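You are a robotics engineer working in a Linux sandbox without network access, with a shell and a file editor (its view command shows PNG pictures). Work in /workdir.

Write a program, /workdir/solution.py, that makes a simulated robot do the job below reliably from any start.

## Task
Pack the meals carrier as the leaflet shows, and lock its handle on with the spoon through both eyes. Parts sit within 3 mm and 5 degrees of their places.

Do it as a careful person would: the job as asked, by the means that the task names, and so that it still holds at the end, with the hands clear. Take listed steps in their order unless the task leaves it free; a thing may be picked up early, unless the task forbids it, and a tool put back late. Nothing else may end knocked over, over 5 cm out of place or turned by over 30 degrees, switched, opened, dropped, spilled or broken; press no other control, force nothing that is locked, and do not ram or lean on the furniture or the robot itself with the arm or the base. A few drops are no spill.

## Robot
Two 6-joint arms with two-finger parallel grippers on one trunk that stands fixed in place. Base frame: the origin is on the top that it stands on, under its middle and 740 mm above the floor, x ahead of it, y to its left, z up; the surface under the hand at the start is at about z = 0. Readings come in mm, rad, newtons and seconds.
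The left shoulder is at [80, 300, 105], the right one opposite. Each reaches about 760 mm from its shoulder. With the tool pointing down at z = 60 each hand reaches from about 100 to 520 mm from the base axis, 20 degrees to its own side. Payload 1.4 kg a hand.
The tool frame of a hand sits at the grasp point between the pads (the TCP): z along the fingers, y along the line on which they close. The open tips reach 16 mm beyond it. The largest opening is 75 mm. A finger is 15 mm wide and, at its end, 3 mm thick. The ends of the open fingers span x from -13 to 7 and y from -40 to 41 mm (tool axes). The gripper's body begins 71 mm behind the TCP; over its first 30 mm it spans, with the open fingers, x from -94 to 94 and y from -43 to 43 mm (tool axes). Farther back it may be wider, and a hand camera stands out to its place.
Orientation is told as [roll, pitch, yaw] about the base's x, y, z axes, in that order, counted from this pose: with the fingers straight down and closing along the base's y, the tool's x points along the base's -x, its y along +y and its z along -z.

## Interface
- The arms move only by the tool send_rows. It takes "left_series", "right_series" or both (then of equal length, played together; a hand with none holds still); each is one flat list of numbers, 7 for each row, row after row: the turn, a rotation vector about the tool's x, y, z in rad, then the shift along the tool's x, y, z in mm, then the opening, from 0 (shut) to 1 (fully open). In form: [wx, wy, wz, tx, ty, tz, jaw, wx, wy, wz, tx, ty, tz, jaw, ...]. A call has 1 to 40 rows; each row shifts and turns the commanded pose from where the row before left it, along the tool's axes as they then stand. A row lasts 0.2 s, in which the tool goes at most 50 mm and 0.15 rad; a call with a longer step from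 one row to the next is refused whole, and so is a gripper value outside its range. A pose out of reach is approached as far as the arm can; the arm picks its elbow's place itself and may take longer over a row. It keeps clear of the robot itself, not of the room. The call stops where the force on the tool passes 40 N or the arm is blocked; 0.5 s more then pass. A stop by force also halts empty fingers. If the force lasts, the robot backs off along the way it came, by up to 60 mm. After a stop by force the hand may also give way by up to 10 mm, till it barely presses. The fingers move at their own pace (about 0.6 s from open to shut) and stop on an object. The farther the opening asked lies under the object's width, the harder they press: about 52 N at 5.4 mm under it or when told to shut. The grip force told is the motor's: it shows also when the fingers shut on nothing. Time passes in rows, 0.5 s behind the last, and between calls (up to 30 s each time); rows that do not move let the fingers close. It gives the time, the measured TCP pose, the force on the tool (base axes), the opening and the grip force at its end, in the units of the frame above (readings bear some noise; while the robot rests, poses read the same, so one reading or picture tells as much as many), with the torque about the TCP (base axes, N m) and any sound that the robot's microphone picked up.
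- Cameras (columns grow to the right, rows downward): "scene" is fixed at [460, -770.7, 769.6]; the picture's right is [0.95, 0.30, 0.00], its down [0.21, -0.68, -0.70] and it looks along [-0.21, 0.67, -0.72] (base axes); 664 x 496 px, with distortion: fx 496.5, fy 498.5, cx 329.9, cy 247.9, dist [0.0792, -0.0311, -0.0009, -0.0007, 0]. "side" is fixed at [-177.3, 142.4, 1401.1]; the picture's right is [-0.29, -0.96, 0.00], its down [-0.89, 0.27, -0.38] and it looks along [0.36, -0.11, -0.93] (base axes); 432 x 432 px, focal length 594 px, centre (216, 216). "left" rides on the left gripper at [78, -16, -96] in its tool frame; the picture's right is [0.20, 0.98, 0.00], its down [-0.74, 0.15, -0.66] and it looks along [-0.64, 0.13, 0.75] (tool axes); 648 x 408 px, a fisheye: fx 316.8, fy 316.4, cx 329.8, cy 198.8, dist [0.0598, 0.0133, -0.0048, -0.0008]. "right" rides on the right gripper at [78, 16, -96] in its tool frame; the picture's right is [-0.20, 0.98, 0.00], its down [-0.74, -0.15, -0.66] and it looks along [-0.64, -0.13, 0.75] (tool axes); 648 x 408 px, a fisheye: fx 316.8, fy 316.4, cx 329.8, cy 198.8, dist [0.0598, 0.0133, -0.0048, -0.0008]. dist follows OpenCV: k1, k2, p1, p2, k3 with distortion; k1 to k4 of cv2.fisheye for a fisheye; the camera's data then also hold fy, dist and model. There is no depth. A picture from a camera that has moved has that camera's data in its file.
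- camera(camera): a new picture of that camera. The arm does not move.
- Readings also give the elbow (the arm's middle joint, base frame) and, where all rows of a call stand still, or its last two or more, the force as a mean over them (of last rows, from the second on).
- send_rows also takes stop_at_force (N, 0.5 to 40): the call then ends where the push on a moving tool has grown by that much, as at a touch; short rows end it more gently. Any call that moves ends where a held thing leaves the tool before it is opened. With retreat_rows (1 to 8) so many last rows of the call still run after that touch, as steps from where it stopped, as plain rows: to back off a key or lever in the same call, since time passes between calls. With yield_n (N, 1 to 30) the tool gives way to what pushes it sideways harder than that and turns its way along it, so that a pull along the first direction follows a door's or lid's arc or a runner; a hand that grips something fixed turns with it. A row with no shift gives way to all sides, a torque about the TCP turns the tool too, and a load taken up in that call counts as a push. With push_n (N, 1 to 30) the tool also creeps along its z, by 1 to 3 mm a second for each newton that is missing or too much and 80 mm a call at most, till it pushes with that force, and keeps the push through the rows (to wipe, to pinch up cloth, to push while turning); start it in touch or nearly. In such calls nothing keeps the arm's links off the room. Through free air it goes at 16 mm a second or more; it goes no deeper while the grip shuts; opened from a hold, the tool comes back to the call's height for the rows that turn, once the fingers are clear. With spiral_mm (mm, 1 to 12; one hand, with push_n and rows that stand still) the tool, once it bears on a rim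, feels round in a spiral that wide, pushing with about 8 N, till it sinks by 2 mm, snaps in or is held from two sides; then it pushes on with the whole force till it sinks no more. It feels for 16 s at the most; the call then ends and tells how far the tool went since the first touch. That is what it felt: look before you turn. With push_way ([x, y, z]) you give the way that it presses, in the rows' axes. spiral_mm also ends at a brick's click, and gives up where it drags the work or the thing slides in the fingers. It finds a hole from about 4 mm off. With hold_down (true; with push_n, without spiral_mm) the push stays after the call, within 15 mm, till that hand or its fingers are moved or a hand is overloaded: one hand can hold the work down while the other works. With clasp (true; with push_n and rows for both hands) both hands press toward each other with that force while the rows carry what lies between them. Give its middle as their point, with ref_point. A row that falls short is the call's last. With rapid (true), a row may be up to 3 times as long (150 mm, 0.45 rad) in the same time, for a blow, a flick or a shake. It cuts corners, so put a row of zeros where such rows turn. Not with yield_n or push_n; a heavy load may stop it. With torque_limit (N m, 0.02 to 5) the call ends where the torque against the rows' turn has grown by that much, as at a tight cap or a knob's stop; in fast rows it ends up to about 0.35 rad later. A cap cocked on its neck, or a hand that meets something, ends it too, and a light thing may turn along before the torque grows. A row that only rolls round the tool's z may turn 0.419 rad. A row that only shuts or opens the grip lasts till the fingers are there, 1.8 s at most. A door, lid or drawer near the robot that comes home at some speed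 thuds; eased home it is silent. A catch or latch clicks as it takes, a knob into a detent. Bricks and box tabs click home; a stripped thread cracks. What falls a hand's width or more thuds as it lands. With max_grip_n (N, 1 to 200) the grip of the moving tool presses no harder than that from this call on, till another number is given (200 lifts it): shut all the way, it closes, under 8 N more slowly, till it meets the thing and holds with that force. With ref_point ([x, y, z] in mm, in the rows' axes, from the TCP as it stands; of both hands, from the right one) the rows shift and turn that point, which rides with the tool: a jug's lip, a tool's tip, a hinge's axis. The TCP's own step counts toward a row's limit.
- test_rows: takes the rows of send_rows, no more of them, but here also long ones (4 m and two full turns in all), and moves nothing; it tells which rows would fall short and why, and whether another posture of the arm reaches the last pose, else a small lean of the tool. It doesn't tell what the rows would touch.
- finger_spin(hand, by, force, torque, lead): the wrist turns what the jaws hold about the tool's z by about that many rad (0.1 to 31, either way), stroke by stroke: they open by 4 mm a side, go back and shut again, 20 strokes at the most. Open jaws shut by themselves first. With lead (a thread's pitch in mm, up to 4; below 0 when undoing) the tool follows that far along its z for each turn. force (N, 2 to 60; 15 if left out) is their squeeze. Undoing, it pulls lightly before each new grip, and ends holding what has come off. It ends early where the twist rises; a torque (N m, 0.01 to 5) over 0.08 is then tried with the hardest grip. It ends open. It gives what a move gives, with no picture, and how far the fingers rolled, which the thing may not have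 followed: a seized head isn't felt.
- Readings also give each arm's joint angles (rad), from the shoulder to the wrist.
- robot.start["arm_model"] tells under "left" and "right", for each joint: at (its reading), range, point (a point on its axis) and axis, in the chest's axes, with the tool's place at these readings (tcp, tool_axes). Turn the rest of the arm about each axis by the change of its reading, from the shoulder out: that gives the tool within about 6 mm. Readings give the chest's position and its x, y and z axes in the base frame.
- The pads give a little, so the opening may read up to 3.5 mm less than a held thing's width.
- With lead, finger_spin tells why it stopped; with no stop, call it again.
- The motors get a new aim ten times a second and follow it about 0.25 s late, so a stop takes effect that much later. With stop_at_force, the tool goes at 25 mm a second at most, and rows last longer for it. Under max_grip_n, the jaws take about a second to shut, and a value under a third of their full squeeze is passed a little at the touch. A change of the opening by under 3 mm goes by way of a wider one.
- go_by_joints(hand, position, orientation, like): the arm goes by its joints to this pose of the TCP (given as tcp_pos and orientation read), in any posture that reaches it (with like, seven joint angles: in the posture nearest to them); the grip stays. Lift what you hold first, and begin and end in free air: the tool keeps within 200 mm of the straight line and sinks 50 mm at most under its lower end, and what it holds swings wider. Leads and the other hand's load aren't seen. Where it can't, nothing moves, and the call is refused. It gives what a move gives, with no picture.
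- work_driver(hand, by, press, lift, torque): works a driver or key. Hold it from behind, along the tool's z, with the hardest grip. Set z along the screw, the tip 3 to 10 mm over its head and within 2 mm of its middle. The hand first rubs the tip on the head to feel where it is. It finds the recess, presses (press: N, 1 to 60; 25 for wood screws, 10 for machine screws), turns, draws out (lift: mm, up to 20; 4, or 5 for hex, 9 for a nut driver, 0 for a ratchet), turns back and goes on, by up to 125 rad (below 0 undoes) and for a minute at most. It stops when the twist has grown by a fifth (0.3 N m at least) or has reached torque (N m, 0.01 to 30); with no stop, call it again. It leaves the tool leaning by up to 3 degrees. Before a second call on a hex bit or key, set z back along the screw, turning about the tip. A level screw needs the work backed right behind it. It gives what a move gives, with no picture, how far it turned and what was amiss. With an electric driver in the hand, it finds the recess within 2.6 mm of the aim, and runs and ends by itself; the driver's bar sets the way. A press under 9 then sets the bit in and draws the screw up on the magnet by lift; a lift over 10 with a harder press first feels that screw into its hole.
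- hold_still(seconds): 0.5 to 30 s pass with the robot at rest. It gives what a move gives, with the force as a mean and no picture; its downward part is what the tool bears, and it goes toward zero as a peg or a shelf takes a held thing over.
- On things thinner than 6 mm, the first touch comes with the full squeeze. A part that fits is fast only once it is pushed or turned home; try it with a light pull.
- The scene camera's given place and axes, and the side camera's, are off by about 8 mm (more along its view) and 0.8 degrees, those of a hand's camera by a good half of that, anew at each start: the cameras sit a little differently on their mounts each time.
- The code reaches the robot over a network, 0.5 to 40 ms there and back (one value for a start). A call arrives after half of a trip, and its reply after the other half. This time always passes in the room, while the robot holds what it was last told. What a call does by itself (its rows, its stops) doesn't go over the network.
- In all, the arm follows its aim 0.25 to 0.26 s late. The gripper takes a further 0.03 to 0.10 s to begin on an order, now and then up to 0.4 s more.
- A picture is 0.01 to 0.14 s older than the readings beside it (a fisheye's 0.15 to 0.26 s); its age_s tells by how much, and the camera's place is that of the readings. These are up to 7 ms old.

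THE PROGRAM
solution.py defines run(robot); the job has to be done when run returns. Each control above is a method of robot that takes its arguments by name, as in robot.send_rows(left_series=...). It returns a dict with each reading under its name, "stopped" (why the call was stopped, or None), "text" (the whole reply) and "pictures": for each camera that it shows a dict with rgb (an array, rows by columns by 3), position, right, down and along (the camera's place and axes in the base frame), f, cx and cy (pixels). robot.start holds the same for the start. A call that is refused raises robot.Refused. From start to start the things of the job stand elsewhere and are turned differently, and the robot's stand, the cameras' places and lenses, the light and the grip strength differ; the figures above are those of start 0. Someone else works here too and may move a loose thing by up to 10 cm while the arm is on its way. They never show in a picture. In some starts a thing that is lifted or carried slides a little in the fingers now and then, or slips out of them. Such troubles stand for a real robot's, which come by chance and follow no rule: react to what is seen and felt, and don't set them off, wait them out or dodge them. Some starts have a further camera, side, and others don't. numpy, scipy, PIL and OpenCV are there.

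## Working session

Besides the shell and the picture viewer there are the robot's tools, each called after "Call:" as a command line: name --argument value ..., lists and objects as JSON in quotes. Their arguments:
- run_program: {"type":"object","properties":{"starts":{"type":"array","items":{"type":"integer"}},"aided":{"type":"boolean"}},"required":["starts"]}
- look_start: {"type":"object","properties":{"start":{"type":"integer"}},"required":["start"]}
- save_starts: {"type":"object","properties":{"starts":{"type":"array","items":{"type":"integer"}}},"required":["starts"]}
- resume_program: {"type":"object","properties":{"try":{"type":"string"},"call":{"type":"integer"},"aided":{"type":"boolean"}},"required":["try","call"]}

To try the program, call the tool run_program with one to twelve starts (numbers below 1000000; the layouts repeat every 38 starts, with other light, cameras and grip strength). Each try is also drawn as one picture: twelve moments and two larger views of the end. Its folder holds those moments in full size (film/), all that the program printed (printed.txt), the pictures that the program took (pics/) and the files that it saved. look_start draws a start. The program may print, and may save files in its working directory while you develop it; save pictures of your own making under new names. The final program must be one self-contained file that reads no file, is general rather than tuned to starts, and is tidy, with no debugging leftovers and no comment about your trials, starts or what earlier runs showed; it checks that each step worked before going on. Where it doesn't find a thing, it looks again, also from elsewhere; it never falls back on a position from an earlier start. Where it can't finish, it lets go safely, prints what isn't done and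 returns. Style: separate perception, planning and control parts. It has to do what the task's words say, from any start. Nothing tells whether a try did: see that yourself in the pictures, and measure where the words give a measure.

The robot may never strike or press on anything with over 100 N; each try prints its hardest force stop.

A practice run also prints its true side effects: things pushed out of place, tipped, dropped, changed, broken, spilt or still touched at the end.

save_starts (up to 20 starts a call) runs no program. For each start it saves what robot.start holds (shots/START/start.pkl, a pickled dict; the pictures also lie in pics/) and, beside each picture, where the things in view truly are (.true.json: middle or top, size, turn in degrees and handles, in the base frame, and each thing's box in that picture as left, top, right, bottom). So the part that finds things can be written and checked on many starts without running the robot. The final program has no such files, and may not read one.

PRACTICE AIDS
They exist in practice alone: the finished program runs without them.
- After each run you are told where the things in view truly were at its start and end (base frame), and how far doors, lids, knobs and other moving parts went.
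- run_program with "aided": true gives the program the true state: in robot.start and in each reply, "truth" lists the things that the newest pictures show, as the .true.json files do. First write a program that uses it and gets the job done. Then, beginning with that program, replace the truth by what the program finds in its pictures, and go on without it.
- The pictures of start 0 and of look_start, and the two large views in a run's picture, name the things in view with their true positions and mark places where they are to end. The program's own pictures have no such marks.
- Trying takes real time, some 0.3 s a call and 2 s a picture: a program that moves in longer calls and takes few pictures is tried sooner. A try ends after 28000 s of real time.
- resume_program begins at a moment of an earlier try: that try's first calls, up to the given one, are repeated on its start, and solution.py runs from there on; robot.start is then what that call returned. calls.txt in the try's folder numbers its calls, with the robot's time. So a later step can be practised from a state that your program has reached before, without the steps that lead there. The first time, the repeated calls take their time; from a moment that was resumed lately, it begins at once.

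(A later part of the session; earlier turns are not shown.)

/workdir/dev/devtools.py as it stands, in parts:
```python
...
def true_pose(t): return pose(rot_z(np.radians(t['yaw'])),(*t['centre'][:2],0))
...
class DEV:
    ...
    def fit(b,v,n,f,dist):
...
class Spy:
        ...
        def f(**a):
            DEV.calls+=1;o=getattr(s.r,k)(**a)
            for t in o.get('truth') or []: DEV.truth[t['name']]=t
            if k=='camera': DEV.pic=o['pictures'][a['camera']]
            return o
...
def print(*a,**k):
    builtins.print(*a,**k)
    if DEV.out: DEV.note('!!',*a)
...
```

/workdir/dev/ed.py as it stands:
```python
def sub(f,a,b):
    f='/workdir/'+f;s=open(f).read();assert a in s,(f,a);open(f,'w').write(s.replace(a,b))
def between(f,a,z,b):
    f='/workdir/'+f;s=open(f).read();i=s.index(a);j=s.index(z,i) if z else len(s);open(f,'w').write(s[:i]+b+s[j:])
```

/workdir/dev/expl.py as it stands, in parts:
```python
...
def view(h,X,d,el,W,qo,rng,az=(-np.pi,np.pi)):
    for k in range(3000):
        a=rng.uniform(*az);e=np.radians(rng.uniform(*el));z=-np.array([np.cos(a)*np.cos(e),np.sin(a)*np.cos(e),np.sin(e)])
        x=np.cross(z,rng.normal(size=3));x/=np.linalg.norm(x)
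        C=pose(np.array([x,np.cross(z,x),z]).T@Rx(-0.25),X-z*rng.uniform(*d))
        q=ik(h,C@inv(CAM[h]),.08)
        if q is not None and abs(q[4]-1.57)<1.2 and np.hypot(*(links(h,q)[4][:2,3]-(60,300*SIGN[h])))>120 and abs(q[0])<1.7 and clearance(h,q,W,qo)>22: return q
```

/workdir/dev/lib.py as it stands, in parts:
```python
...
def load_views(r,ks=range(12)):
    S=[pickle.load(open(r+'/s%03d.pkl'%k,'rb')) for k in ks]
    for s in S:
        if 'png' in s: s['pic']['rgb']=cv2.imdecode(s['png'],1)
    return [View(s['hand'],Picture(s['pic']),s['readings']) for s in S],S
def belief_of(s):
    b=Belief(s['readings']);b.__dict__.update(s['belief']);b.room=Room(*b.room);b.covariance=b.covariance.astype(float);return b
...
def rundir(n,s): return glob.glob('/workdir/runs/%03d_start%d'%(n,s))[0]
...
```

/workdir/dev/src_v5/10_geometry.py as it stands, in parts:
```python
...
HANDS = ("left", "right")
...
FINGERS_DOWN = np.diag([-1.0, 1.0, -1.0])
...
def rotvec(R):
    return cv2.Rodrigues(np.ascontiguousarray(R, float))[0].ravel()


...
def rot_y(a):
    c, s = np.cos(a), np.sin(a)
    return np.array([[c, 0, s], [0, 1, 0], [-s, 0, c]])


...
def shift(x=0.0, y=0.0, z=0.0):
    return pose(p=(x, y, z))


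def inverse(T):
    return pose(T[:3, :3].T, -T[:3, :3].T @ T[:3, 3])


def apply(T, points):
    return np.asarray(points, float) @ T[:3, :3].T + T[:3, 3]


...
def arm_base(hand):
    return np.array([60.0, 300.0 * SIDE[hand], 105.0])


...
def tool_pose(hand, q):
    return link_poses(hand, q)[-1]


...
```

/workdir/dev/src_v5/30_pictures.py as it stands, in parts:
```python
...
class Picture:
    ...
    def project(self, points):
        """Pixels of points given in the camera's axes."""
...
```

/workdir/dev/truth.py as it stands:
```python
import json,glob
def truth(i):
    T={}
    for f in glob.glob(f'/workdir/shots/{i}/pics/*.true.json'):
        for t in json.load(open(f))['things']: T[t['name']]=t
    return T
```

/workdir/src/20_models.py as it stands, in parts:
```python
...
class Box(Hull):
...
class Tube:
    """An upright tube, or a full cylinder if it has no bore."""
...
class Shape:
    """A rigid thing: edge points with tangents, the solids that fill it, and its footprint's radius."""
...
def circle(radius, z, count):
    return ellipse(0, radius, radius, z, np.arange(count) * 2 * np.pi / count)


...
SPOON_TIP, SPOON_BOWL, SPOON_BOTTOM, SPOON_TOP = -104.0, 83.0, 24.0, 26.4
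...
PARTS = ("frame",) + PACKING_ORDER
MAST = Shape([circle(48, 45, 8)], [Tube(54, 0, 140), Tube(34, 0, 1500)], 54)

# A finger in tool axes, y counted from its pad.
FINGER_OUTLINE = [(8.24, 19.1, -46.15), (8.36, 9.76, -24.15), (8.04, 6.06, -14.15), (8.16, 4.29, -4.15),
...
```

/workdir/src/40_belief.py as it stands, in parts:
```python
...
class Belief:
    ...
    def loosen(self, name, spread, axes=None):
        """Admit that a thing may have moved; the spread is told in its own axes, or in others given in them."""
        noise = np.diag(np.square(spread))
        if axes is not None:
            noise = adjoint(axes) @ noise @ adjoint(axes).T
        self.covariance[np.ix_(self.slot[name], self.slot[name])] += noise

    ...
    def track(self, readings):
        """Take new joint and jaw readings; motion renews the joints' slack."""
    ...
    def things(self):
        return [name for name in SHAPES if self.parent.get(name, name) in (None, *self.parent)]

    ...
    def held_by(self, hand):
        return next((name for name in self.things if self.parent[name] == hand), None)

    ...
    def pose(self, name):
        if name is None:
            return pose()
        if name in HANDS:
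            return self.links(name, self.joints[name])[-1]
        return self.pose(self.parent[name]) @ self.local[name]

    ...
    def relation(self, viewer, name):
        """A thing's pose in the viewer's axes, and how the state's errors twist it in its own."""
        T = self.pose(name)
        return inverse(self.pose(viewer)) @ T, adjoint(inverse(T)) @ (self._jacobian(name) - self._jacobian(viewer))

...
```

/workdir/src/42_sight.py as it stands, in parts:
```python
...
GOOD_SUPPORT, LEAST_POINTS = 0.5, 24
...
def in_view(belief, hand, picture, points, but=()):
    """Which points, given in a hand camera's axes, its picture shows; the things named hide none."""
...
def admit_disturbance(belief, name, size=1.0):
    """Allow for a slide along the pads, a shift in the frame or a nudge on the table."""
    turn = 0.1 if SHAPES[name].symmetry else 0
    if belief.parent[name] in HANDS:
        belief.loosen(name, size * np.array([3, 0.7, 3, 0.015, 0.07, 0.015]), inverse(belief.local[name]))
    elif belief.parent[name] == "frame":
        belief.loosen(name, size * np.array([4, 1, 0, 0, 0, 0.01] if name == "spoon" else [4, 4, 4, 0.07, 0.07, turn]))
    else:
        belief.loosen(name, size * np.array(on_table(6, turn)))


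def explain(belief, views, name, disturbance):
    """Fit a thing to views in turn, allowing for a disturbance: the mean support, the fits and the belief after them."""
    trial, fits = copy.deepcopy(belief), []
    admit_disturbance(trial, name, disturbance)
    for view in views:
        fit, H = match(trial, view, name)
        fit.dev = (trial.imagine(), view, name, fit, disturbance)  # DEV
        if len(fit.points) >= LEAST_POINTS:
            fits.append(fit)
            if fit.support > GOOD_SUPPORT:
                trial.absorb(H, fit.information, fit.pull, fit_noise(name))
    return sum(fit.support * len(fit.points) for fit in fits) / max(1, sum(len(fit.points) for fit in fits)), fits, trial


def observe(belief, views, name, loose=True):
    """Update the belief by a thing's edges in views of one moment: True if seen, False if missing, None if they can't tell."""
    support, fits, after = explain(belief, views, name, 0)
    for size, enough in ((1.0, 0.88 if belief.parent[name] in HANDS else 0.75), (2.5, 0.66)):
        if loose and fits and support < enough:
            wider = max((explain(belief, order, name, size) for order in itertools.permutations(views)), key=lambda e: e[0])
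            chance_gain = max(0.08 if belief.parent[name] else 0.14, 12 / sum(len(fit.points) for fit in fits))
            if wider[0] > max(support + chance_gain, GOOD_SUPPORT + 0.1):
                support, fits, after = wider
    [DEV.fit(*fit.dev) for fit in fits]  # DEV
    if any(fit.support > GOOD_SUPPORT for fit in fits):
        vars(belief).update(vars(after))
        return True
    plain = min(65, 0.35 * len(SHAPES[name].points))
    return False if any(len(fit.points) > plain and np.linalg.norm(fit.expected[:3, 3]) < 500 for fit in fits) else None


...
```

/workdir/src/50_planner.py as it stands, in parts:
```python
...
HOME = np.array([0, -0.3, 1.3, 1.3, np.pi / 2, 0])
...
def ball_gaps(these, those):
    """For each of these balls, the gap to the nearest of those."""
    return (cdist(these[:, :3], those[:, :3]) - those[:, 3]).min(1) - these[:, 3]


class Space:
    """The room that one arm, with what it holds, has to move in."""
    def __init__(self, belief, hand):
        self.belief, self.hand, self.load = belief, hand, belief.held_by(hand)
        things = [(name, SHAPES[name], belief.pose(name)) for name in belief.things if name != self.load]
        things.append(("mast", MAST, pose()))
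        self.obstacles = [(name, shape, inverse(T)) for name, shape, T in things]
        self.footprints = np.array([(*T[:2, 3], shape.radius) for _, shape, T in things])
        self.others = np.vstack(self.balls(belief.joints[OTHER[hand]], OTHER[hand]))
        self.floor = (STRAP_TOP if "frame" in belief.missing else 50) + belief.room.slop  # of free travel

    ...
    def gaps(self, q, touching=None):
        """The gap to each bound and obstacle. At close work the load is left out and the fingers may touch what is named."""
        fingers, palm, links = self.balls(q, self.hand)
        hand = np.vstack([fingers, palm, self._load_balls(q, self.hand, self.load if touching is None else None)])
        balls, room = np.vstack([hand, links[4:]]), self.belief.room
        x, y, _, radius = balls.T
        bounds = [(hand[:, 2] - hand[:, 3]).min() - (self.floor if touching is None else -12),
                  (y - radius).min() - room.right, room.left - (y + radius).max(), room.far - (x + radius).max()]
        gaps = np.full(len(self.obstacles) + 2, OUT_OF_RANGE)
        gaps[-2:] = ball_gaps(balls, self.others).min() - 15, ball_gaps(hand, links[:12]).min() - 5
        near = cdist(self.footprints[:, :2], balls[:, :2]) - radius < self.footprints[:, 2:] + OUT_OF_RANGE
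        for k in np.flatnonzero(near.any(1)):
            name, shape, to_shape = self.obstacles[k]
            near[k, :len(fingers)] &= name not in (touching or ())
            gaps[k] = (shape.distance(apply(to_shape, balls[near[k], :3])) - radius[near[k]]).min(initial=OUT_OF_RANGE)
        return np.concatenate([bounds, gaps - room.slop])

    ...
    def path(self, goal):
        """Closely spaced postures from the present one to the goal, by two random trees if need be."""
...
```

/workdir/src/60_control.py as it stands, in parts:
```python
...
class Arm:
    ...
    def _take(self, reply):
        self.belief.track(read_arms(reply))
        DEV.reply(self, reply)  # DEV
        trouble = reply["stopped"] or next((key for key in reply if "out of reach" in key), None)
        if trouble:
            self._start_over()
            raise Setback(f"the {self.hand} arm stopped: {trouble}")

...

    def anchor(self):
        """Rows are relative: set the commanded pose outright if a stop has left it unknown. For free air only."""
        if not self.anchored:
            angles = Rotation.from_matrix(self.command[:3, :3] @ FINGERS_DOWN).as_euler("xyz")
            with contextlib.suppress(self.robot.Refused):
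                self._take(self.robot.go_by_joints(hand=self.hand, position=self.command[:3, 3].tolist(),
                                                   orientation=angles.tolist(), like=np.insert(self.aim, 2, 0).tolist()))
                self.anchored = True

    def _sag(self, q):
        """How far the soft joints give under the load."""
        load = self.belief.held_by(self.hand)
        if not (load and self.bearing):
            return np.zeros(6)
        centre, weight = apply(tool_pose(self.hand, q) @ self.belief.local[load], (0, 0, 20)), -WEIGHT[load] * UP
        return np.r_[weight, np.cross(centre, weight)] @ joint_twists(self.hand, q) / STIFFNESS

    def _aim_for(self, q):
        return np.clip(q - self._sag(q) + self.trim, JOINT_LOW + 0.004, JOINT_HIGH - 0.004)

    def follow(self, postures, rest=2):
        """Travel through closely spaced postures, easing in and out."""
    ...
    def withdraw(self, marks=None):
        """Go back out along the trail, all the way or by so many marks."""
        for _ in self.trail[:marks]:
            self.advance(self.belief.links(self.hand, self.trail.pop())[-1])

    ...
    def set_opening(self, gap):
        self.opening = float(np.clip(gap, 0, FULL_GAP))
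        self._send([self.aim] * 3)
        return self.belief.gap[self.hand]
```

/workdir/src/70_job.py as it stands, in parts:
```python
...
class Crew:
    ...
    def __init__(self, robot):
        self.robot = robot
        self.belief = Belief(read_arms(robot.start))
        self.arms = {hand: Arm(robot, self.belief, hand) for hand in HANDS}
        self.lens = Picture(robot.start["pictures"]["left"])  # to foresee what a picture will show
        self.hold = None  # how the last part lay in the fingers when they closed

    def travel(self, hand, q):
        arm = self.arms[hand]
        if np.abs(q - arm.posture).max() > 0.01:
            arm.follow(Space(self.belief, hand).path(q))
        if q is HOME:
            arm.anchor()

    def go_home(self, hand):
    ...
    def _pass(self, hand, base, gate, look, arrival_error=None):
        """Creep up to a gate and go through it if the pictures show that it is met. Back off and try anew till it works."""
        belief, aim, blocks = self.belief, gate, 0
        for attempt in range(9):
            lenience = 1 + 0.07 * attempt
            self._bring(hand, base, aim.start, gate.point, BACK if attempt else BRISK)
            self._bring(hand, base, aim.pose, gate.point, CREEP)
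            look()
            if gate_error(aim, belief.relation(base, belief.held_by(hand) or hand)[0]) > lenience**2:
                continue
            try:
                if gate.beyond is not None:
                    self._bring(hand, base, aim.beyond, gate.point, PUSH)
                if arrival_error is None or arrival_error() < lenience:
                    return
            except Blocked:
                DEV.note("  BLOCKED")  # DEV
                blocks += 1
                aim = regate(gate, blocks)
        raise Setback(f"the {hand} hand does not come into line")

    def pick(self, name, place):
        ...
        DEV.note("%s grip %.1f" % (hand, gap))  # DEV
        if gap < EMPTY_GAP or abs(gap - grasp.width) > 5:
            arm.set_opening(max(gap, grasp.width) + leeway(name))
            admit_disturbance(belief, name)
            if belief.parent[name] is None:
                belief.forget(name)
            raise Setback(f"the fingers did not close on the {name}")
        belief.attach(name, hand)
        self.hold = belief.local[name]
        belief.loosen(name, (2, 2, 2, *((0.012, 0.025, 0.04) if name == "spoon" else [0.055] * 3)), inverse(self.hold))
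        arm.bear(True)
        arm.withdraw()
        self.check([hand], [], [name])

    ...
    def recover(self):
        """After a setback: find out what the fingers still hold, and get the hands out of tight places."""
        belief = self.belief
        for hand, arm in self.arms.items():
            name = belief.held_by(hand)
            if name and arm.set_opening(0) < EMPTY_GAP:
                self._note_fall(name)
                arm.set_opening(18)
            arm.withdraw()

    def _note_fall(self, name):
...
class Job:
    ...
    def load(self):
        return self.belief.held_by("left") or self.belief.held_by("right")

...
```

```bash
cd /workdir; export OMP_NUM_THREADS=1 OPENBLAS_NUM_THREADS=1; cat > dev/t.py <<'E'
exec(open('/workdir/dev/lib.py').read())
DEV.quiet=True
for st in map(int,sys.argv[1:]):
    r=rundir(23,st);n=len(glob.glob(r+'/s*.pkl'))
    S=[pickle.load(open(r+'/s%03d.pkl'%k,'rb')) for k in range(n)]
    for k in range(n-1):
        if S[k]['belief']['parent'].get('spoon') in HANDS and S[k]['t']==S[k+1]['t']:
            views,ss=load_views(r,[k,k+1]);b=belief_of(ss[0])
            for nm in ('spoon','frame'): admit_disturbance(b,nm,.12)
            for nm in ('frame','lid','handle'): observe(b,views,nm,loose=nm=='frame')
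            t=S[k+1]['truth'];tr=apply(inverse(true_pose(t['carrier frame'])),t['locking spoon']['centre'])
            e0=explain(b,views,'spoon',0);o=''
            for size in (1,2.5):
                e=max((explain(b,order,'spoon',size) for order in itertools.permutations(views)),key=lambda e:e[0])
                if e[0]-e0[0]>.055: o+=' | %.1f gain %.2f x %.1f tipz %.1f'%(size,e[0]-e0[0],abs(e[2].relation('frame','spoon')[0][0,3]),apply(e[2].relation('frame','spoon')[0],(-104,0,25.2))[2])
            if o: print(st,k,'true %.1f'%abs(tr[0]),'sup %.2f n%d x %.1f tipz %.1f'%(e0[0],sum(len(f.points) for f in e0[1]),abs(e0[2].relation('frame','spoon')[0][0,3]),apply(e0[2].relation('frame','spoon')[0],(-104,0,25.2))[2]),o,flush=True)
E
(python dev/t.py 116 124 126 127 128 136 > dev/o1 &  python dev/t.py 133 137 138 139 148 > dev/o2; wait); cat dev/o1 dev/o2
```

```text
116 151 true 52.0 sup 0.65 n163 x 49.7 tipz 206.5  | 1.0 gain 0.09 x 51.7 tipz 202.8 | 2.5 gain 0.09 x 52.4 tipz 202.9
116 157 true 51.8 sup 0.63 n162 x 49.6 tipz 206.8  | 1.0 gain 0.06 x 50.9 tipz 201.9 | 2.5 gain 0.06 x 56.4 tipz 201.3
127 145 true 19.8 sup 0.62 n110 x 19.4 tipz 206.1  | 1.0 gain 0.22 x 19.6 tipz 203.1 | 2.5 gain 0.20 x 21.8 tipz 203.4
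128 150 true 52.4 sup 0.59 n167 x 52.0 tipz 205.2  | 1.0 gain 0.17 x 52.3 tipz 201.6 | 2.5 gain 0.18 x 49.2 tipz 201.4
128 153 true 51.1 sup 0.60 n171 x 50.4 tipz 205.9  | 1.0 gain 0.17 x 50.9 tipz 202.6 | 2.5 gain 0.20 x 50.9 tipz 202.6
128 156 true 51.4 sup 0.51 n174 x 50.8 tipz 207.9  | 1.0 gain 0.22 x 51.5 tipz 203.0 | 2.5 gain 0.27 x 51.7 tipz 202.9
128 159 true 51.1 sup 0.60 n165 x 50.9 tipz 206.7  | 1.0 gain 0.16 x 50.5 tipz 203.5 | 2.5 gain 0.16 x 54.9 tipz 203.9
133 133 true 168.1 sup 0.69 n178 x 167.6 tipz 206.9  | 1.0 gain 0.11 x 167.6 tipz 204.5 | 2.5 gain 0.08 x 165.1 tipz 205.8
133 139 true 51.0 sup 0.58 n183 x 50.7 tipz 205.9  | 1.0 gain 0.12 x 51.2 tipz 202.5 | 2.5 gain 0.11 x 51.2 tipz 202.4
133 145 true 50.0 sup 0.63 n180 x 50.0 tipz 205.9  | 1.0 gain 0.11 x 50.8 tipz 202.4
133 148 true 51.0 sup 0.69 n176 x 50.8 tipz 205.4  | 1.0 gain 0.06 x 51.0 tipz 202.8
133 157 true 54.0 sup 0.61 n181 x 49.8 tipz 206.2  | 1.0 gain 0.18 x 48.4 tipz 203.9 | 2.5 gain 0.22 x 54.1 tipz 203.5
133 160 true 50.1 sup 0.64 n180 x 48.4 tipz 206.6  | 1.0 gain 0.13 x 46.9 tipz 203.5 | 2.5 gain 0.13 x 46.8 tipz 203.6
133 163 true 54.0 sup 0.62 n183 x 50.7 tipz 206.5  | 1.0 gain 0.13 x 54.2 tipz 203.3 | 2.5 gain 0.09 x 47.1 tipz 203.2
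133 166 true 185.2 sup 0.55 n209 x 181.6 tipz 217.8  | 1.0 gain 0.13 x 180.6 tipz 221.7 | 2.5 gain 0.14 x 181.0 tipz 221.7
133 175 true 49.1 sup 0.64 n161 x 48.1 tipz 206.3  | 1.0 gain 0.10 x 52.4 tipz 203.1 | 2.5 gain 0.09 x 47.2 tipz 202.9
133 178 true 52.0 sup 0.56 n189 x 51.6 tipz 206.5  | 1.0 gain 0.21 x 52.3 tipz 203.6 | 2.5 gain 0.28 x 52.6 tipz 203.2
139 162 true 168.1 sup 0.66 n160 x 167.5 tipz 206.1  | 1.0 gain 0.11 x 162.9 tipz 204.6 | 2.5 gain 0.11 x 167.9 tipz 203.1
139 168 true 51.4 sup 0.67 n130 x 51.2 tipz 202.5  | 2.5 gain 0.16 x 51.4 tipz 202.3
139 177 true 19.2 sup 0.66 n149 x 19.1 tipz 204.1  | 1.0 gain 0.07 x 23.0 tipz 204.1 | 2.5 gain 0.11 x 20.5 tipz 203.9
139 183 true 15.7 sup 0.67 n137 x 19.0 tipz 203.9  | 1.0 gain 0.08 x 18.4 tipz 203.9 | 2.5 gain 0.07 x 23.4 tipz 203.9
139 212 true 27.3 sup 0.54 n159 x 26.5 tipz 206.6  | 1.0 gain 0.23 x 27.0 tipz 204.1 | 2.5 gain 0.20 x 26.6 tipz 203.4
```

```bash
cd /workdir; cp -r src dev/src_v6; cat dev/replay.py dev/ed.py build.py
```

```text
exec(open('/workdir/dev/lib.py').read())
DEV.quiet=True
def replay(r,name='spoon',last=999):
    n=len(glob.glob(r+'/s*.pkl'));S=[pickle.load(open(r+'/s%03d.pkl'%k,'rb')) for k in range(n)]
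    k=next(k for k in range(n) if S[k]['belief']['parent'].get(name) in HANDS);b=belief_of(S[k]);out=[];k0=k;G=None
    BL=[int(l.split()[0]) for l in open(r+'/trace.txt') if 'BLOCKED' in l]
    while k<min(n,k0+last):
        ks=[k,k+1] if k+1<n and S[k+1]['call']==S[k]['call']+1 else [k]
        V,_=load_views(r,ks);s=S[k];p=s['belief']['parent'].get(name)
        if p!=b.parent[name]: break
        b.track(V[0].readings);F=[];DEV.fit=lambda b,v,n,f,d:F.append('%s%s%d:%.2f%s'%(n[0],v.hand[0],f.count,f.support,'D'*int(d)))
        x=abs(b.relation('frame',name)[0][0,3]);names=(name,'frame') if x>100 else ('frame','handle')
        for m in names[:1+(x>100)]: admit_disturbance(b,m,.12)
        for m in names: observe(b,V,m)
        T=b.relation('frame',name)[0];t=S[ks[-1]]['truth'];ts=t[TRUE[name]]
        if abs(T[0,3])<175 and abs(T[1,3])<30:
            C=b.relation(p+' camera',name)[0]
            if G is None: G=C
            print(k,int(s['t']),' '.join(F),'tip',apply(T,(-104,0,25.2)).round(1),'bowl',apply(T,(83,0,25.2))[1:].round(1),*(('slip',(apply(inverse(G)@C,(-104,0,25))-(-104,0,25)).round(1)) if x>100 else ()),'BLOCKED'*any(0<x-s['t']<4 for x in BL))
        k+=len(ks)
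if __name__=='__main__':
    for st in sys.argv[3:]: print('--',st);replay(rundir(int(sys.argv[1]),int(st)),last=int(sys.argv[2]))
def sub(f,a,b):
    f='/workdir/'+f;s=open(f).read();assert a in s,(f,a);open(f,'w').write(s.replace(a,b))
def between(f,a,z,b):
    f='/workdir/'+f;s=open(f).read();i=s.index(a);j=s.index(z,i) if z else len(s);open(f,'w').write(s[:i]+b+s[j:])
import glob,sys,re
mode=sys.argv[1] if len(sys.argv)>1 else 'dev'
src=''.join(open(f).read().rstrip('\n')+'\n\n\n' for f in sorted(glob.glob('/workdir/src/*.py'))).rstrip('\n')+'\n'
if mode=='final':
    src=''.join(l for l in src.splitlines(True) if not l.rstrip().endswith('# DEV'))
else:
    src+='\n\n'+open('/workdir/dev/devtools.py').read()
    for f in sys.argv[2:]: src+='\n\n'+open(f).read()
open('/workdir/solution.py','w').write(src)
print(mode,len(src.splitlines()),'lines')
```

```bash
cd /workdir; export OMP_NUM_THREADS=1 OPENBLAS_NUM_THREADS=1; cat > dev/t.py <<'E'
exec(open('/workdir/dev/ed.py').read())
f='src/42_sight.py'
sub(f,'''        belief.loosen(name, size * np.array([3, 0.7, 3, 0.015, 0.07, 0.015]), inverse(belief.local[name]))
''','''        slide = 1.0 if name == "spoon" else 3.0
        belief.loosen(name, size * np.array([slide, slide / 4, slide, 0.015, 0.07, 0.015]), inverse(belief.local[name]))
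''')
sub(f,'''            if fit.support > GOOD_SUPPORT:
                trial.absorb''','''            end_on = name == "spoon" and belief.parent[name] == view.hand  # weak fits mislead there
            if fit.support > GOOD_SUPPORT + 0.25 * end_on:
                trial.absorb''')
between(f,'''    support, fits, after = explain(belief, views, name, 0)''','''            chance_gain''','''    def best_order(size):
        return max((explain(belief, order, name, size) for order in itertools.permutations(views)), key=lambda entry: entry[0])

    support, fits, after = best_order(0) if belief.parent[name] in HANDS else explain(belief, views, name, 0)
    for size, enough in ((1.0, 0.88 if belief.parent[name] in HANDS else 0.75), (2.5, 0.66)):
        if loose and fits and support < enough:
            wider = best_order(size)
''')
sub(f,'''def explain(''','''def foresee_droop(belief, hold, looks):
    """Pinched at one end, the spoon slowly tips from its first hold: by the next look as much as by each of those so far."""
    so_far, bowl = -rotvec((inverse(hold) @ belief.local["spoon"])[:3, :3])[1], shift(SPOON_BOWL, 0, SPOON_TOP)
    step = np.clip((so_far + 0.008) / (looks + 3), 0, 0.012)
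    belief.local["spoon"] = belief.local["spoon"] @ bowl @ pose(rot_y(-step)) @ inverse(bowl)


def explain(''')
f='src/70_job.py'
sub(f,'''        self.hold = None  # how the last part lay in the fingers when they closed
''','''        self.hold, self.attempts = None, 0  # how the last part lay in the fingers when they closed, and the gates tried since
''')
sub(f,'''            lenience = 1 + 0.07 * attempt
''','''            lenience = 1 + 0.07 * attempt
            if belief.held_by(hand) == "spoon":
                foresee_droop(belief, self.hold, self.attempts)
            self.attempts += 1
''')
sub(f,'''        self.hold = belief.local[name]
''','''        self.hold, self.attempts = belief.local[name], 0
''')
E
python dev/t.py
cat > dev/replay.py <<'E'
exec(open('/workdir/dev/lib.py').read())
DEV.quiet=True
def replay(r,name='spoon'):
    n=len(glob.glob(r+'/s*.pkl'));S=[pickle.load(open(r+'/s%03d.pkl'%k,'rb')) for k in range(n)]
    k=next(k for k in range(n) if S[k]['belief']['parent'].get(name) in HANDS);b=belief_of(S[k]);hold=b.local[name];looks=-1;k0=k
    BL=[int(l.split()[0]) for l in open(r+'/trace.txt') if 'BLOCKED' in l];F=[]
    DEV.fit=lambda b,v,n,f,d:F.append('%s%d:%.2f%s'%(v.hand[0],f.count,f.support,'D'*int(d))) if n==name else 0
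    while k<n:
        ks=[k,k+1] if k+1<n and S[k+1]['call']==S[k]['call']+1 else [k]
        V,_=load_views(r,ks);s=S[k];p=s['belief']['parent'].get(name)
        if p!=b.parent[name]: break
        b.track(V[0].readings)
        if k==k0: observe(b,V,name)
        elif len(ks)==1:
            if looks>=0: foresee_droop(b,hold,looks)
            looks+=1
            for m in ('lid','handle','frame',name): observe(b,V,m,loose=False)
        else:
            for m in (name,'frame'): admit_disturbance(b,m,.12)
            for m in ('frame','lid','handle'): observe(b,V,m,loose=m=='frame')
            pre=apply(b.relation('frame',name)[0],(-104,0,25.2))[2]
            observe(b,V,name)
            T=b.relation('frame',name)[0];t=S[ks[-1]]['truth'];tr=apply(inverse(true_pose(t['carrier frame'])),t['locking spoon']['centre'])
            print(k,int(s['t']),' '.join(F[-3:]),'x %.0f dx %.1f'%(abs(T[0,3]),abs(T[0,3])-abs(tr[0])),'tip y %.1f z %.1f'%tuple(apply(T,(-104,0,25.2))[1:]),'(%.1f) bowl %.1f'%(pre,apply(T,(83,0,25.2))[2]),'droop %.0f'%(-1e3*rotvec((inverse(hold)@b.local[name])[:3,:3])[1]),'BLOCKED'*any(0<x-s['t']<4 for x in BL),flush=True)
        k+=len(ks)
if __name__=='__main__':
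    for st in sys.argv[2:]: print('--',st);replay(rundir(int(sys.argv[1]),int(st)))
E
(python dev/replay.py 23 116 128 > dev/o1 &  python dev/replay.py 23 133 139 > dev/o2; wait); cat dev/o1 dev/o2
```

```text
-- 116
136 684 l64:0.92 l109:0.94 r83:0.62 x 183 dx 0.4 tip y 0.4 z 207.1 (209.2) bowl 207.4 droop 15 
139 697 l56:0.85 r86:0.61 l117:0.89 x 168 dx 1.1 tip y 1.0 z 202.1 (202.1) bowl 204.1 droop 21 
142 711 l51:0.80 r88:0.66 l114:0.87 x 168 dx 0.9 tip y 0.8 z 201.4 (201.5) bowl 203.1 droop 28 
145 725 l62:0.79 r87:0.63 l123:0.87 x 168 dx 0.1 tip y -0.4 z 203.7 (203.7) bowl 205.1 droop 34 
148 754 l49:0.79 l95:0.77 r65:0.74 x 50 dx -1.1 tip y 1.0 z 202.1 (201.9) bowl 203.7 droop 42 
151 769 l46:0.73 r63:0.66 l94:0.74 x 51 dx -1.3 tip y 1.5 z 203.8 (203.4) bowl 204.7 droop 47 
154 783 l47:0.78 r68:0.61 l91:0.73 x 50 dx -1.0 tip y -0.8 z 203.9 (204.1) bowl 205.2 droop 56 
157 798 l47:0.80 l94:0.74 r64:0.66 x 52 dx 0.5 tip y -0.7 z 202.0 (201.5) bowl 205.9 droop 62 
160 812 l45:0.82 r63:0.74 l94:0.68 x 52 dx -0.2 tip y 1.4 z 204.5 (204.8) bowl 204.2 droop 70 
163 826 l56:0.76 l89:0.78 r64:0.67 x 27 dx 0.6 tip y 0.5 z 203.5 (203.2) bowl 203.7 droop 75 
166 837 l59:0.74 l93:0.70 r68:0.58 x 19 dx 0.8 tip y 0.5 z 203.6 (203.5) bowl 204.5 droop 81 
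-- 128
135 682 l65:0.92 r96:0.68 l95:0.91 x 185 dx 1.4 tip y -1.8 z 207.3 (210.0) bowl 206.3 droop 10 
138 698 l71:0.91 r93:0.69 l103:0.91 x 167 dx -0.0 tip y -1.0 z 205.9 (206.0) bowl 205.3 droop 16 
141 714 l74:0.86 l130:0.88 r82:0.63 x 168 dx -0.0 tip y -1.5 z 203.1 (203.1) bowl 204.8 droop 22 
144 730 l66:0.93 r90:0.59 l129:0.90 x 168 dx -0.5 tip y -2.2 z 204.2 (204.2) bowl 205.0 droop 27 
147 754 l39:0.92 r63:0.66 l118:0.88 x 53 dx 0.2 tip y 1.1 z 201.9 (201.5) bowl 204.0 droop 31 
150 770 l38:0.93 r57:0.63 l113:0.88 x 52 dx -0.1 tip y -2.0 z 201.4 (201.0) bowl 204.5 droop 34 
153 785 l40:0.95 r58:0.64 l96:0.88 x 51 dx -0.3 tip y -1.2 z 202.8 (202.8) bowl 204.2 droop 39 
156 800 l40:0.92 r56:0.59 l99:0.89 x 52 dx 0.1 tip y -3.2 z 203.0 (202.9) bowl 204.9 droop 44 
159 815 l52:0.93 r65:0.69 l119:0.79 x 50 dx -0.7 tip y -2.1 z 203.9 (204.0) bowl 204.7 droop 48 
162 830 l51:0.93 l91:0.89 r66:0.56 x 22 dx -0.7 tip y -1.0 z 204.0 (203.7) bowl 203.7 droop 52 
165 841 l53:0.88 l116:0.89 r61:0.59 x 17 dx -0.1 tip y 0.8 z 204.3 (203.9) bowl 205.5 droop 57 
-- 133
127 686 l47:0.86 r107:0.69 l60:0.96 x 184 dx 0.9 tip y 2.3 z 203.0 (194.0) bowl 204.0 droop 12 
130 704 l49:0.87 r108:0.69 l70:0.94 x 168 dx 0.3 tip y 2.5 z 202.6 (203.0) bowl 204.0 droop 21 
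133 721 l46:0.82 l70:0.97 r107:0.67 x 168 dx -0.4 tip y 1.5 z 204.5 (204.5) bowl 204.7 droop 29 BLOCKED
136 740 l48:0.70 r107:0.68 l76:0.95 x 168 dx 0.7 tip y 1.2 z 205.9 (204.9) bowl 205.9 droop 31 
139 768 l39:0.88 r84:0.58 l119:0.85 x 51 dx 0.2 tip y 0.8 z 202.1 (203.3) bowl 204.6 droop 45 
142 783 l52:0.91 l117:0.87 r85:0.58 x 52 dx -0.2 tip y 0.6 z 202.8 (202.9) bowl 204.3 droop 53 
145 799 l53:0.87 r82:0.57 l119:0.88 x 51 dx 0.9 tip y 0.8 z 202.4 (202.3) bowl 203.9 droop 61 
148 815 l49:0.90 r75:0.57 l120:0.84 x 51 dx 0.0 tip y -3.0 z 203.5 (203.3) bowl 204.5 droop 67 BLOCKED
151 833 l52:0.87 r87:0.57 l99:0.88 x 51 dx 0.0 tip y -1.1 z 203.6 (203.5) bowl 206.3 droop 75 
154 848 l45:0.86 r90:0.54 l123:0.86 x 55 dx 0.6 tip y 1.3 z 204.0 (204.2) bowl 206.1 droop 83 
157 864 l48:0.82 l95:0.86D r63:0.78D x 54 dx -0.0 tip y -3.2 z 203.7 (204.6) bowl 206.7 droop 101 
160 879 l53:0.86 l123:0.84 r76:0.62 x 50 dx 0.3 tip y 2.7 z 203.2 (204.1) bowl 206.5 droop 113 
163 894 l45:0.89 r79:0.58 l98:0.84 x 54 dx 0.3 tip y 0.4 z 203.0 (204.0) bowl 206.6 droop 126 
166 928 l62:0.53 r106:0.74D l108:0.79D x 181 dx -4.5 tip y 6.4 z 218.4 (206.9) bowl 205.2 droop 60 
169 946 l63:0.96 r102:0.74 l123:0.91 x 169 dx 0.1 tip y 3.8 z 201.3 (197.9) bowl 201.9 droop 51 
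172 961 l64:0.94 r106:0.60 l129:0.92 x 167 dx 0.8 tip y 1.0 z 203.4 (203.5) bowl 203.9 droop 58 
175 988 l53:0.75 r71:0.59 l110:0.84 x 50 dx 0.8 tip y 2.0 z 202.8 (204.3) bowl 203.9 droop 69 
178 1007 l61:0.80 l106:0.92 r82:0.56 x 53 dx 0.6 tip y -2.3 z 203.6 (204.2) bowl 205.2 droop 79 
181 1026 l53:0.84 l106:0.86 r77:0.54 x 50 dx -0.2 tip y -0.1 z 204.0 (205.0) bowl 204.4 droop 89 
184 1046 l71:0.80 l99:0.85 r77:0.63 x 27 dx 0.5 tip y 1.6 z 203.4 (203.8) bowl 204.5 droop 96 
187 1065 l74:0.82 r68:0.60 l108:0.86 x 19 dx -0.3 tip y 0.6 z 203.2 (204.0) bowl 204.7 droop 106 
-- 139
159 799 l52:0.83 r105:0.79 l58:0.88 x 183 dx 0.1 tip y -0.4 z 204.4 (206.7) bowl 205.1 droop 12 
162 812 l62:0.76 l70:0.89 r106:0.71 x 168 dx -0.3 tip y 0.5 z 203.1 (203.1) bowl 204.9 droop 18 
165 824 l58:0.80 r106:0.73 l70:0.88 x 166 dx 0.1 tip y 1.6 z 203.9 (203.9) bowl 205.1 droop 25 
168 846 l52:0.92 r83:0.56 l54:0.92 x 51 dx -0.0 tip y -0.2 z 202.1 (202.5) bowl 204.4 droop 33 
171 859 l53:0.85 r76:0.64 l56:0.93 x 49 dx 0.1 tip y -2.0 z 204.3 (204.6) bowl 205.8 droop 41 
174 872 l57:0.87 l53:0.91 r81:0.51 x 26 dx 0.2 tip y -0.5 z 205.4 (204.9) bowl 206.5 droop 46 
177 881 l55:0.86 l72:0.91DD r65:0.48DD x 20 dx 0.3 tip y 9.0 z 204.0 (203.9) bowl 204.9 droop 50 
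180 892 l60:0.93 r75:0.65 l68:0.94 x 24 dx 0.1 tip y -1.7 z 204.0 (203.8) bowl 203.7 droop 55 
183 901 l55:0.90 l71:0.92 r80:0.51 x 16 dx 0.1 tip y -1.9 z 203.4 (202.8) bowl 203.5 droop 57 
```

```bash
cd /workdir; for s in 136 126 132 139; do grep -B1 -A1 "go_by" runs/023_start$s/calls.txt | cut -c1-40 | tr '\n' ';'; echo; grep -h "REPLY" runs/023_start$s/printed.txt | cut -c1-250; done
```

```text
3 6.2 s send_rows;4 6.9 s go_by_joints;5 6.9 s camera;6 9.2 s send_rows;7 9.9 s go_by_joints;8 9.9 s camera;--;289 421.5 s send_rows;290 422.3 s go_by_joints;291 423.6 s send_rows;--;712 849.7 s send_rows;713 850.4 s go_by_joints;714 851.9 s send_rows;
REPLY t=278.4 None {'right hand out of reach, approached as far as the arm can': 'row 1 (row 1: the arm would meet the other arm; short by 13.0 mm and 0.0 rad)'}
REPLY t=797.0 stopped in row 2 (left hand): the held thing left the tool; the commanded pose is now the measured one {'stopped in row 2 (left hand)': 'the held thing left the tool; the commanded pose is now the measured one'}
3 6.1 s send_rows;4 6.8 s go_by_joints;5 6.8 s camera;6 9.1 s send_rows;7 9.9 s go_by_joints;8 9.9 s camera;--;416 559.0 s send_rows;417 559.8 s go_by_joints;418 561.1 s send_rows;
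REPLY t=357.3 None {'right hand out of reach, approached as far as the arm can': "row 1 (row 1: the arm would meet the robot's body; short by 6.0 mm and 0.0 rad)"}
3 6.2 s send_rows;4 6.9 s go_by_joints;5 6.9 s camera;6 9.2 s send_rows;7 9.9 s go_by_joints;8 9.9 s camera;--;297 427.0 s send_rows;298 427.8 s go_by_joints;299 429.1 s send_rows;--;373 502.6 s send_rows;374 503.3 s go_by_joints;375 504.9 s send_rows;--;405 536.5 s send_rows;406 537.2 s go_by_joints;407 538.8 s send_rows;
REPLY t=194.4 None {'left hand out of reach, approached as far as the arm can': "row 1 (row 1: the arm would meet the robot's body; short by 8.0 mm and 0.0 rad)"}
REPLY t=449.1 stopped in row 2 (right hand): the held thing left the tool; the commanded pose is now the measured one {'stopped in row 2 (right hand)': 'the held thing left the tool; the commanded pose is now the measured one'}
REPLY t=529.4 stopped in row 9 (left hand): the held thing left the tool; the commanded pose is now the measured one {'stopped in row 9 (left hand)': 'the held thing left the tool; the commanded pose is now the measured one'}
3 6.3 s send_rows;4 7.0 s go_by_joints;5 7.0 s camera;6 9.3 s send_rows;7 10.1 s go_by_joints;8 10.1 s camera;--;102 209.9 s send_rows;103 210.7 s go_by_joints;104 212.0 s send_rows;
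REPLY t=189.3 None {'left hand out of reach, approached as far as the arm can': "row 1 (row 1: the arm would meet the robot's body; short by 8.0 mm and 0.017 rad)"}
```

```bash
cd /workdir; export OMP_NUM_THREADS=1 OPENBLAS_NUM_THREADS=1; cat > dev/t.py <<'E'
exec(open('/workdir/dev/ed.py').read())
f='src/42_sight.py'
sub(f,'''        slide = 1.0 if name == "spoon" else 3.0
        belief.loosen(name, size * np.array([slide, slide / 4, slide, 0.015, 0.07, 0.015]), inverse(belief.local[name]))
''','''        slide = [1, 0.25, 1, 0.005, 0.07, 0.005] if name == "spoon" else [3, 0.7, 3, 0.015, 0.07, 0.015]
        belief.loosen(name, size * np.array(slide), inverse(belief.local[name]))
''')
f='src/60_control.py'
between(f,'    def anchor(self):','    def _sag','''    def anchor(self):
        """Rows are relative: set the commanded pose outright, where the hand is, if a stop has left it unknown."""
        if self.anchored:
            return
        aim = self._aim_for(self.posture)
        command = tool_pose(self.hand, aim)
        angles = Rotation.from_matrix(command[:3, :3] @ FINGERS_DOWN).as_euler("xyz")
        with contextlib.suppress(self.robot.Refused):
            reply = self.robot.go_by_joints(hand=self.hand, position=command[:3, 3].tolist(), orientation=angles.tolist(),
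                                            like=np.insert(aim, 2, 0).tolist())
            self.aim, self.command, self.anchored = aim, command, True
            self._take(reply)

''')
f='src/70_job.py'
sub(f,'''        arm = self.arms[hand]
        if np.abs(q - arm.posture).max() > 0.01:
            arm.follow(Space(self.belief, hand).path(q))
        if q is HOME:
            arm.anchor()
''','''        arm = self.arms[hand]
        arm.anchor()
        if np.abs(q - arm.posture).max() > 0.01:
            arm.follow(Space(self.belief, hand).path(q))
''')
sub(f,'''                arm.set_opening(18)
            arm.withdraw()''','''                arm.set_opening(18)
            arm.anchor()
            arm.withdraw()''')
f='src/20_models.py'
sub(f,'''Tube(34, 0, 1500)], 54)
''','''Tube(34, 0, 1500)], 54)
ARM_FOOT = Shape([circle(36, 68, 8)], [Box((-36, 36), (-100, 100), (0, 68))], 107)
''')
f='src/50_planner.py'
sub(f,'''        things.append(("mast", MAST, pose()))
''','''        things += [("mast", MAST, pose())] + [("foot", ARM_FOOT, shift(*arm_base(arm)[:2])) for arm in HANDS]
''')
sub(f,'ball_gaps(balls, self.others).min() - 15','ball_gaps(balls, self.others).min() - 28')
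E
python dev/t.py; ls runs/020_start107 | head -40 | tr '\n' ' '; ls runs/021_start107 | tr '\n' ' '; ls runs | grep "start\(31\|69\|145\|183\)$"; cat > dev/t.py <<'E'
exec(open('/workdir/dev/lib.py').read())
r=rundir(20,107);n=len(glob.glob(r+'/s*.pkl'))
V,S=load_views(r,range(n));b=belief_of(S[-1]);ims=[]
for k,v in enumerate(V):
    b.track(v.readings);P=apply(inverse(b.pose(v.hand+' camera')),[[170,500,60.]])
    if in_view(b,v.hand,v.picture,P)[0]:
        d=np.linalg.norm(P);c=v.picture.project(P)[0];w=int(317*300/d)
        ims.append((d,k,cv2.resize(cv2.getRectSubPix(v.picture.rgb,(w,w),tuple(c)),(400,400))))
ims.sort(key=lambda e:e[0]);print([(int(e[0]),e[1]) for e in ims])
cv2.imwrite('dev/a.png',np.vstack([np.hstack([e[2] for e in ims[i:i+3]]) for i in (0,3)])[...,::-1])
for k,t in S[0]['truth'].items(): print(k,t['centre'],t.get('tilt'),t['yaw'])
E
python dev/t.py
```

```text
calls.txt ck0.pkl ck1.pkl ck2.pkl ck3.pkl ck4.pkl ck5.pkl ck6.pkl ck7.pkl ck8.pkl ck9.pkl film film.png log.pkl pics printed.txt s000.pkl s001.pkl s002.pkl s003.pkl s004.pkl s005.pkl s006.pkl s007.pkl s008.pkl s009.pkl s010.pkl s011.pkl s012.pkl s013.pkl s014.pkl s015.pkl s016.pkl s017.pkl s018.pkl s019.pkl s020.pkl s021.pkl s022.pkl s023.pkl pics 014_start69
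[(389, 58), (391, 172), (393, 10), (397, 18), (397, 128), (403, 30), (404, 14), (408, 168), (409, 164), (413, 90), (414, 192), (415, 152), (417, 68), (417, 26), (418, 52), (420, 70), (425, 110), (432, 104), (432, 32), (433, 114), (437, 144), (437, 84), (438, 134), (442, 74), (443, 190), (451, 186), (452, 44), (452, 54), (454, 4), (461, 158), (464, 116), (465, 126), (467, 150), (478, 36), (487, 92), (489, 156), (516, 178), (519, 8), (537, 25), (573, 198), (583, 179), (589, 49), (592, 19), (598, 99), (601, 159), (606, 109), (640, 5), (660, 173), (661, 187), (684, 191), (736, 171), (767, 123), (774, 63), (816, 83), (816, 43), (834, 183), (859, 23), (879, 143), (892, 163)]
carrier frame [183.0, 339.0, 111.0] 53 161.0
boiled rice tin [148.0, 479.0, 24.0] 0 -106.0
dal tin [124.0, 132.0, 24.0] 0 146.0
chicken curry tin [310.0, 638.0, 24.0] 0 169.0
empty tin [171.0, -60.0, 24.0] 0 14.0
pickle cup [345.0, 255.0, 14.0] 0 38.0
carrier lid [517.0, 579.0, 12.0] 0 -93.0
carrier handle [386.0, 386.0, 30.0] 0 -120.0
locking spoon [455.0, 85.0, 24.0] 0 -66.0
dough roll [170.0, -440.0, 37.0] 0 -90.0
steel saucer [170.0, -440.0, 6.0] 0 -90.0
spoon rest [454.0, 87.0, 12.0] 0 -66.0
leaflet [657.0, 281.0, 133.0] 0 -95.0
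```

View /workdir/dev/a.png

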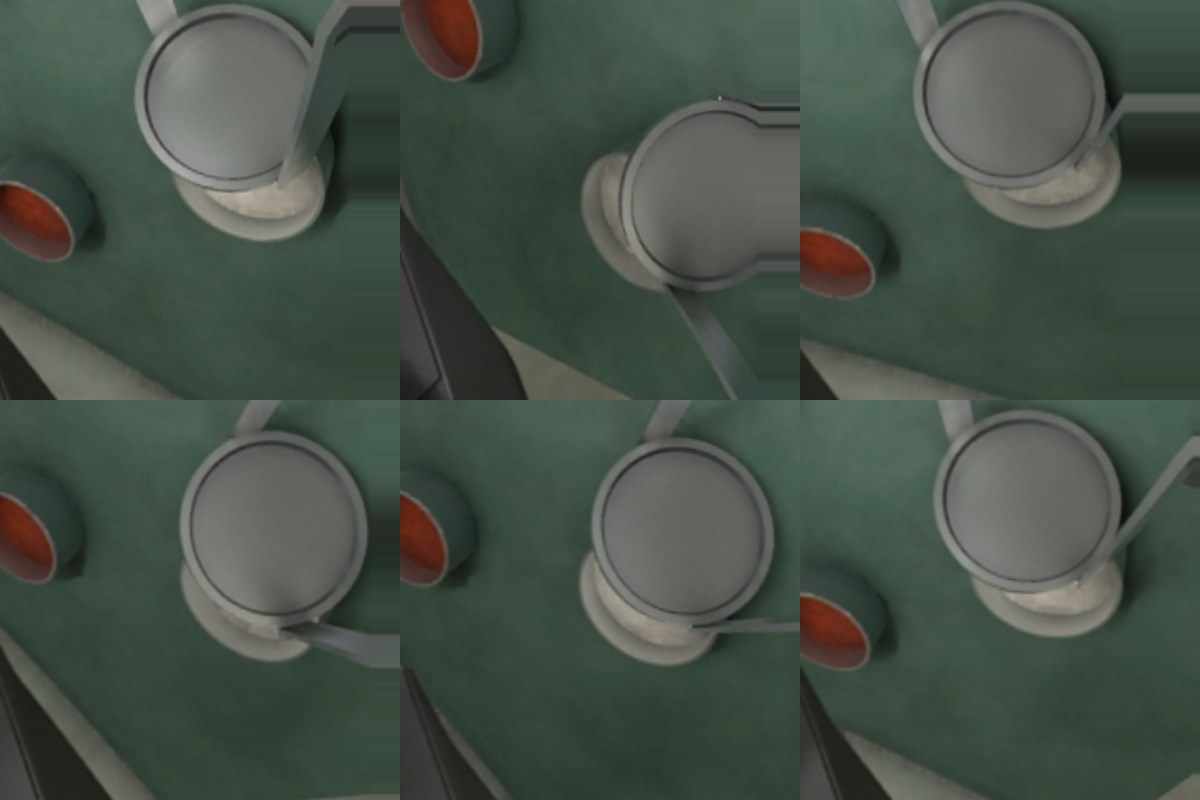

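```bash
cd /workdir; ls shots/31 shots/31/pics shots/145/pics; python - <<'E'
import cv2,glob,numpy as np
ims=[]
for s in (31,145):
    f=glob.glob('shots/%d/pics/*scene.png'%s)[0];a=cv2.imread(f);ims.append(cv2.resize(a[20:220,230:500],None,fx=2.4,fy=2.4,interpolation=cv2.INTER_CUBIC))
cv2.imwrite('dev/b.png',np.hstack(ims))
E
```

```text
shots/145/pics:
000_left.json
000_left.png
000_left.true.json
000_right.json
000_right.png
000_right.true.json
000_scene.json
000_scene.png
000_scene.true.json
000_side.json
000_side.png
000_side.true.json

shots/31:
pics
start.pkl

shots/31/pics:
000_left.json
000_left.png
000_left.true.json
000_right.json
000_right.png
000_right.true.json
000_scene.json
000_scene.png
000_scene.true.json
000_side.json
000_side.png
000_side.true.json
```

View /workdir/dev/b.png

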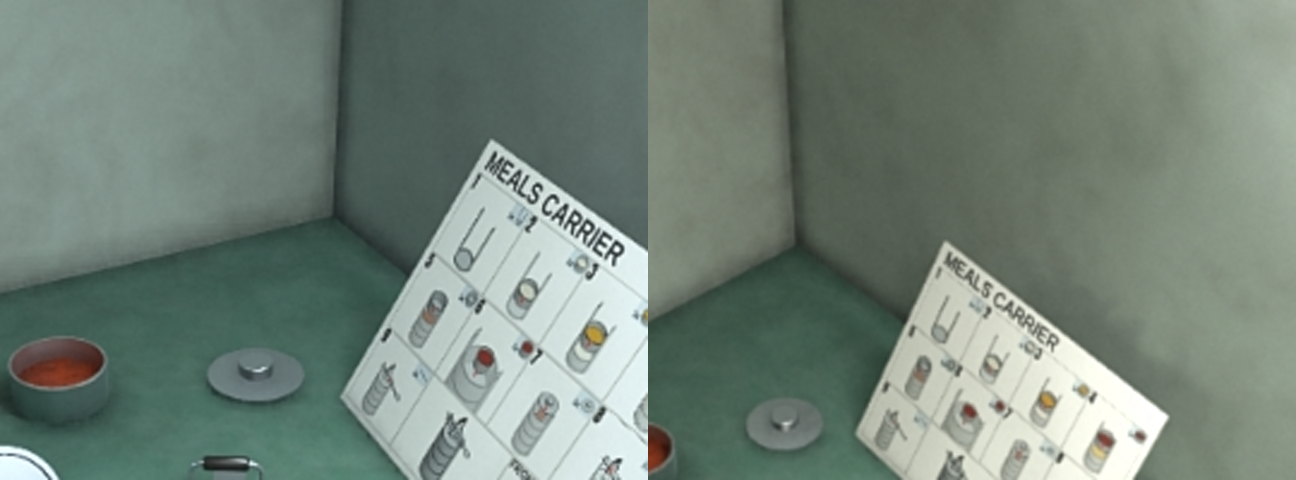

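```bash
cd /workdir; python - <<'E'
import cv2,glob,numpy as np,json
rows=[]
for s in (31,145):
    ims=[]
    for c in ('scene','side'):
        f='shots/%d/pics/000_%s'%(s,c);a=cv2.imread(f+'.png');j=json.load(open(f+'.json'))
        p=np.array([183,370,90.])-j['position'];z=p@j['along'];u=(j['cx']+j['f']*(p@j['right'])/z,j['cy']+j['f']*(p@j['down'])/z)
        ims.append(cv2.resize(cv2.getRectSubPix(a,(170,140),u),None,fx=3,fy=3,interpolation=cv2.INTER_CUBIC))
    rows.append(np.hstack(ims))
cv2.imwrite('dev/b.png',np.vstack(rows))
E
```

```text
(no output)
```

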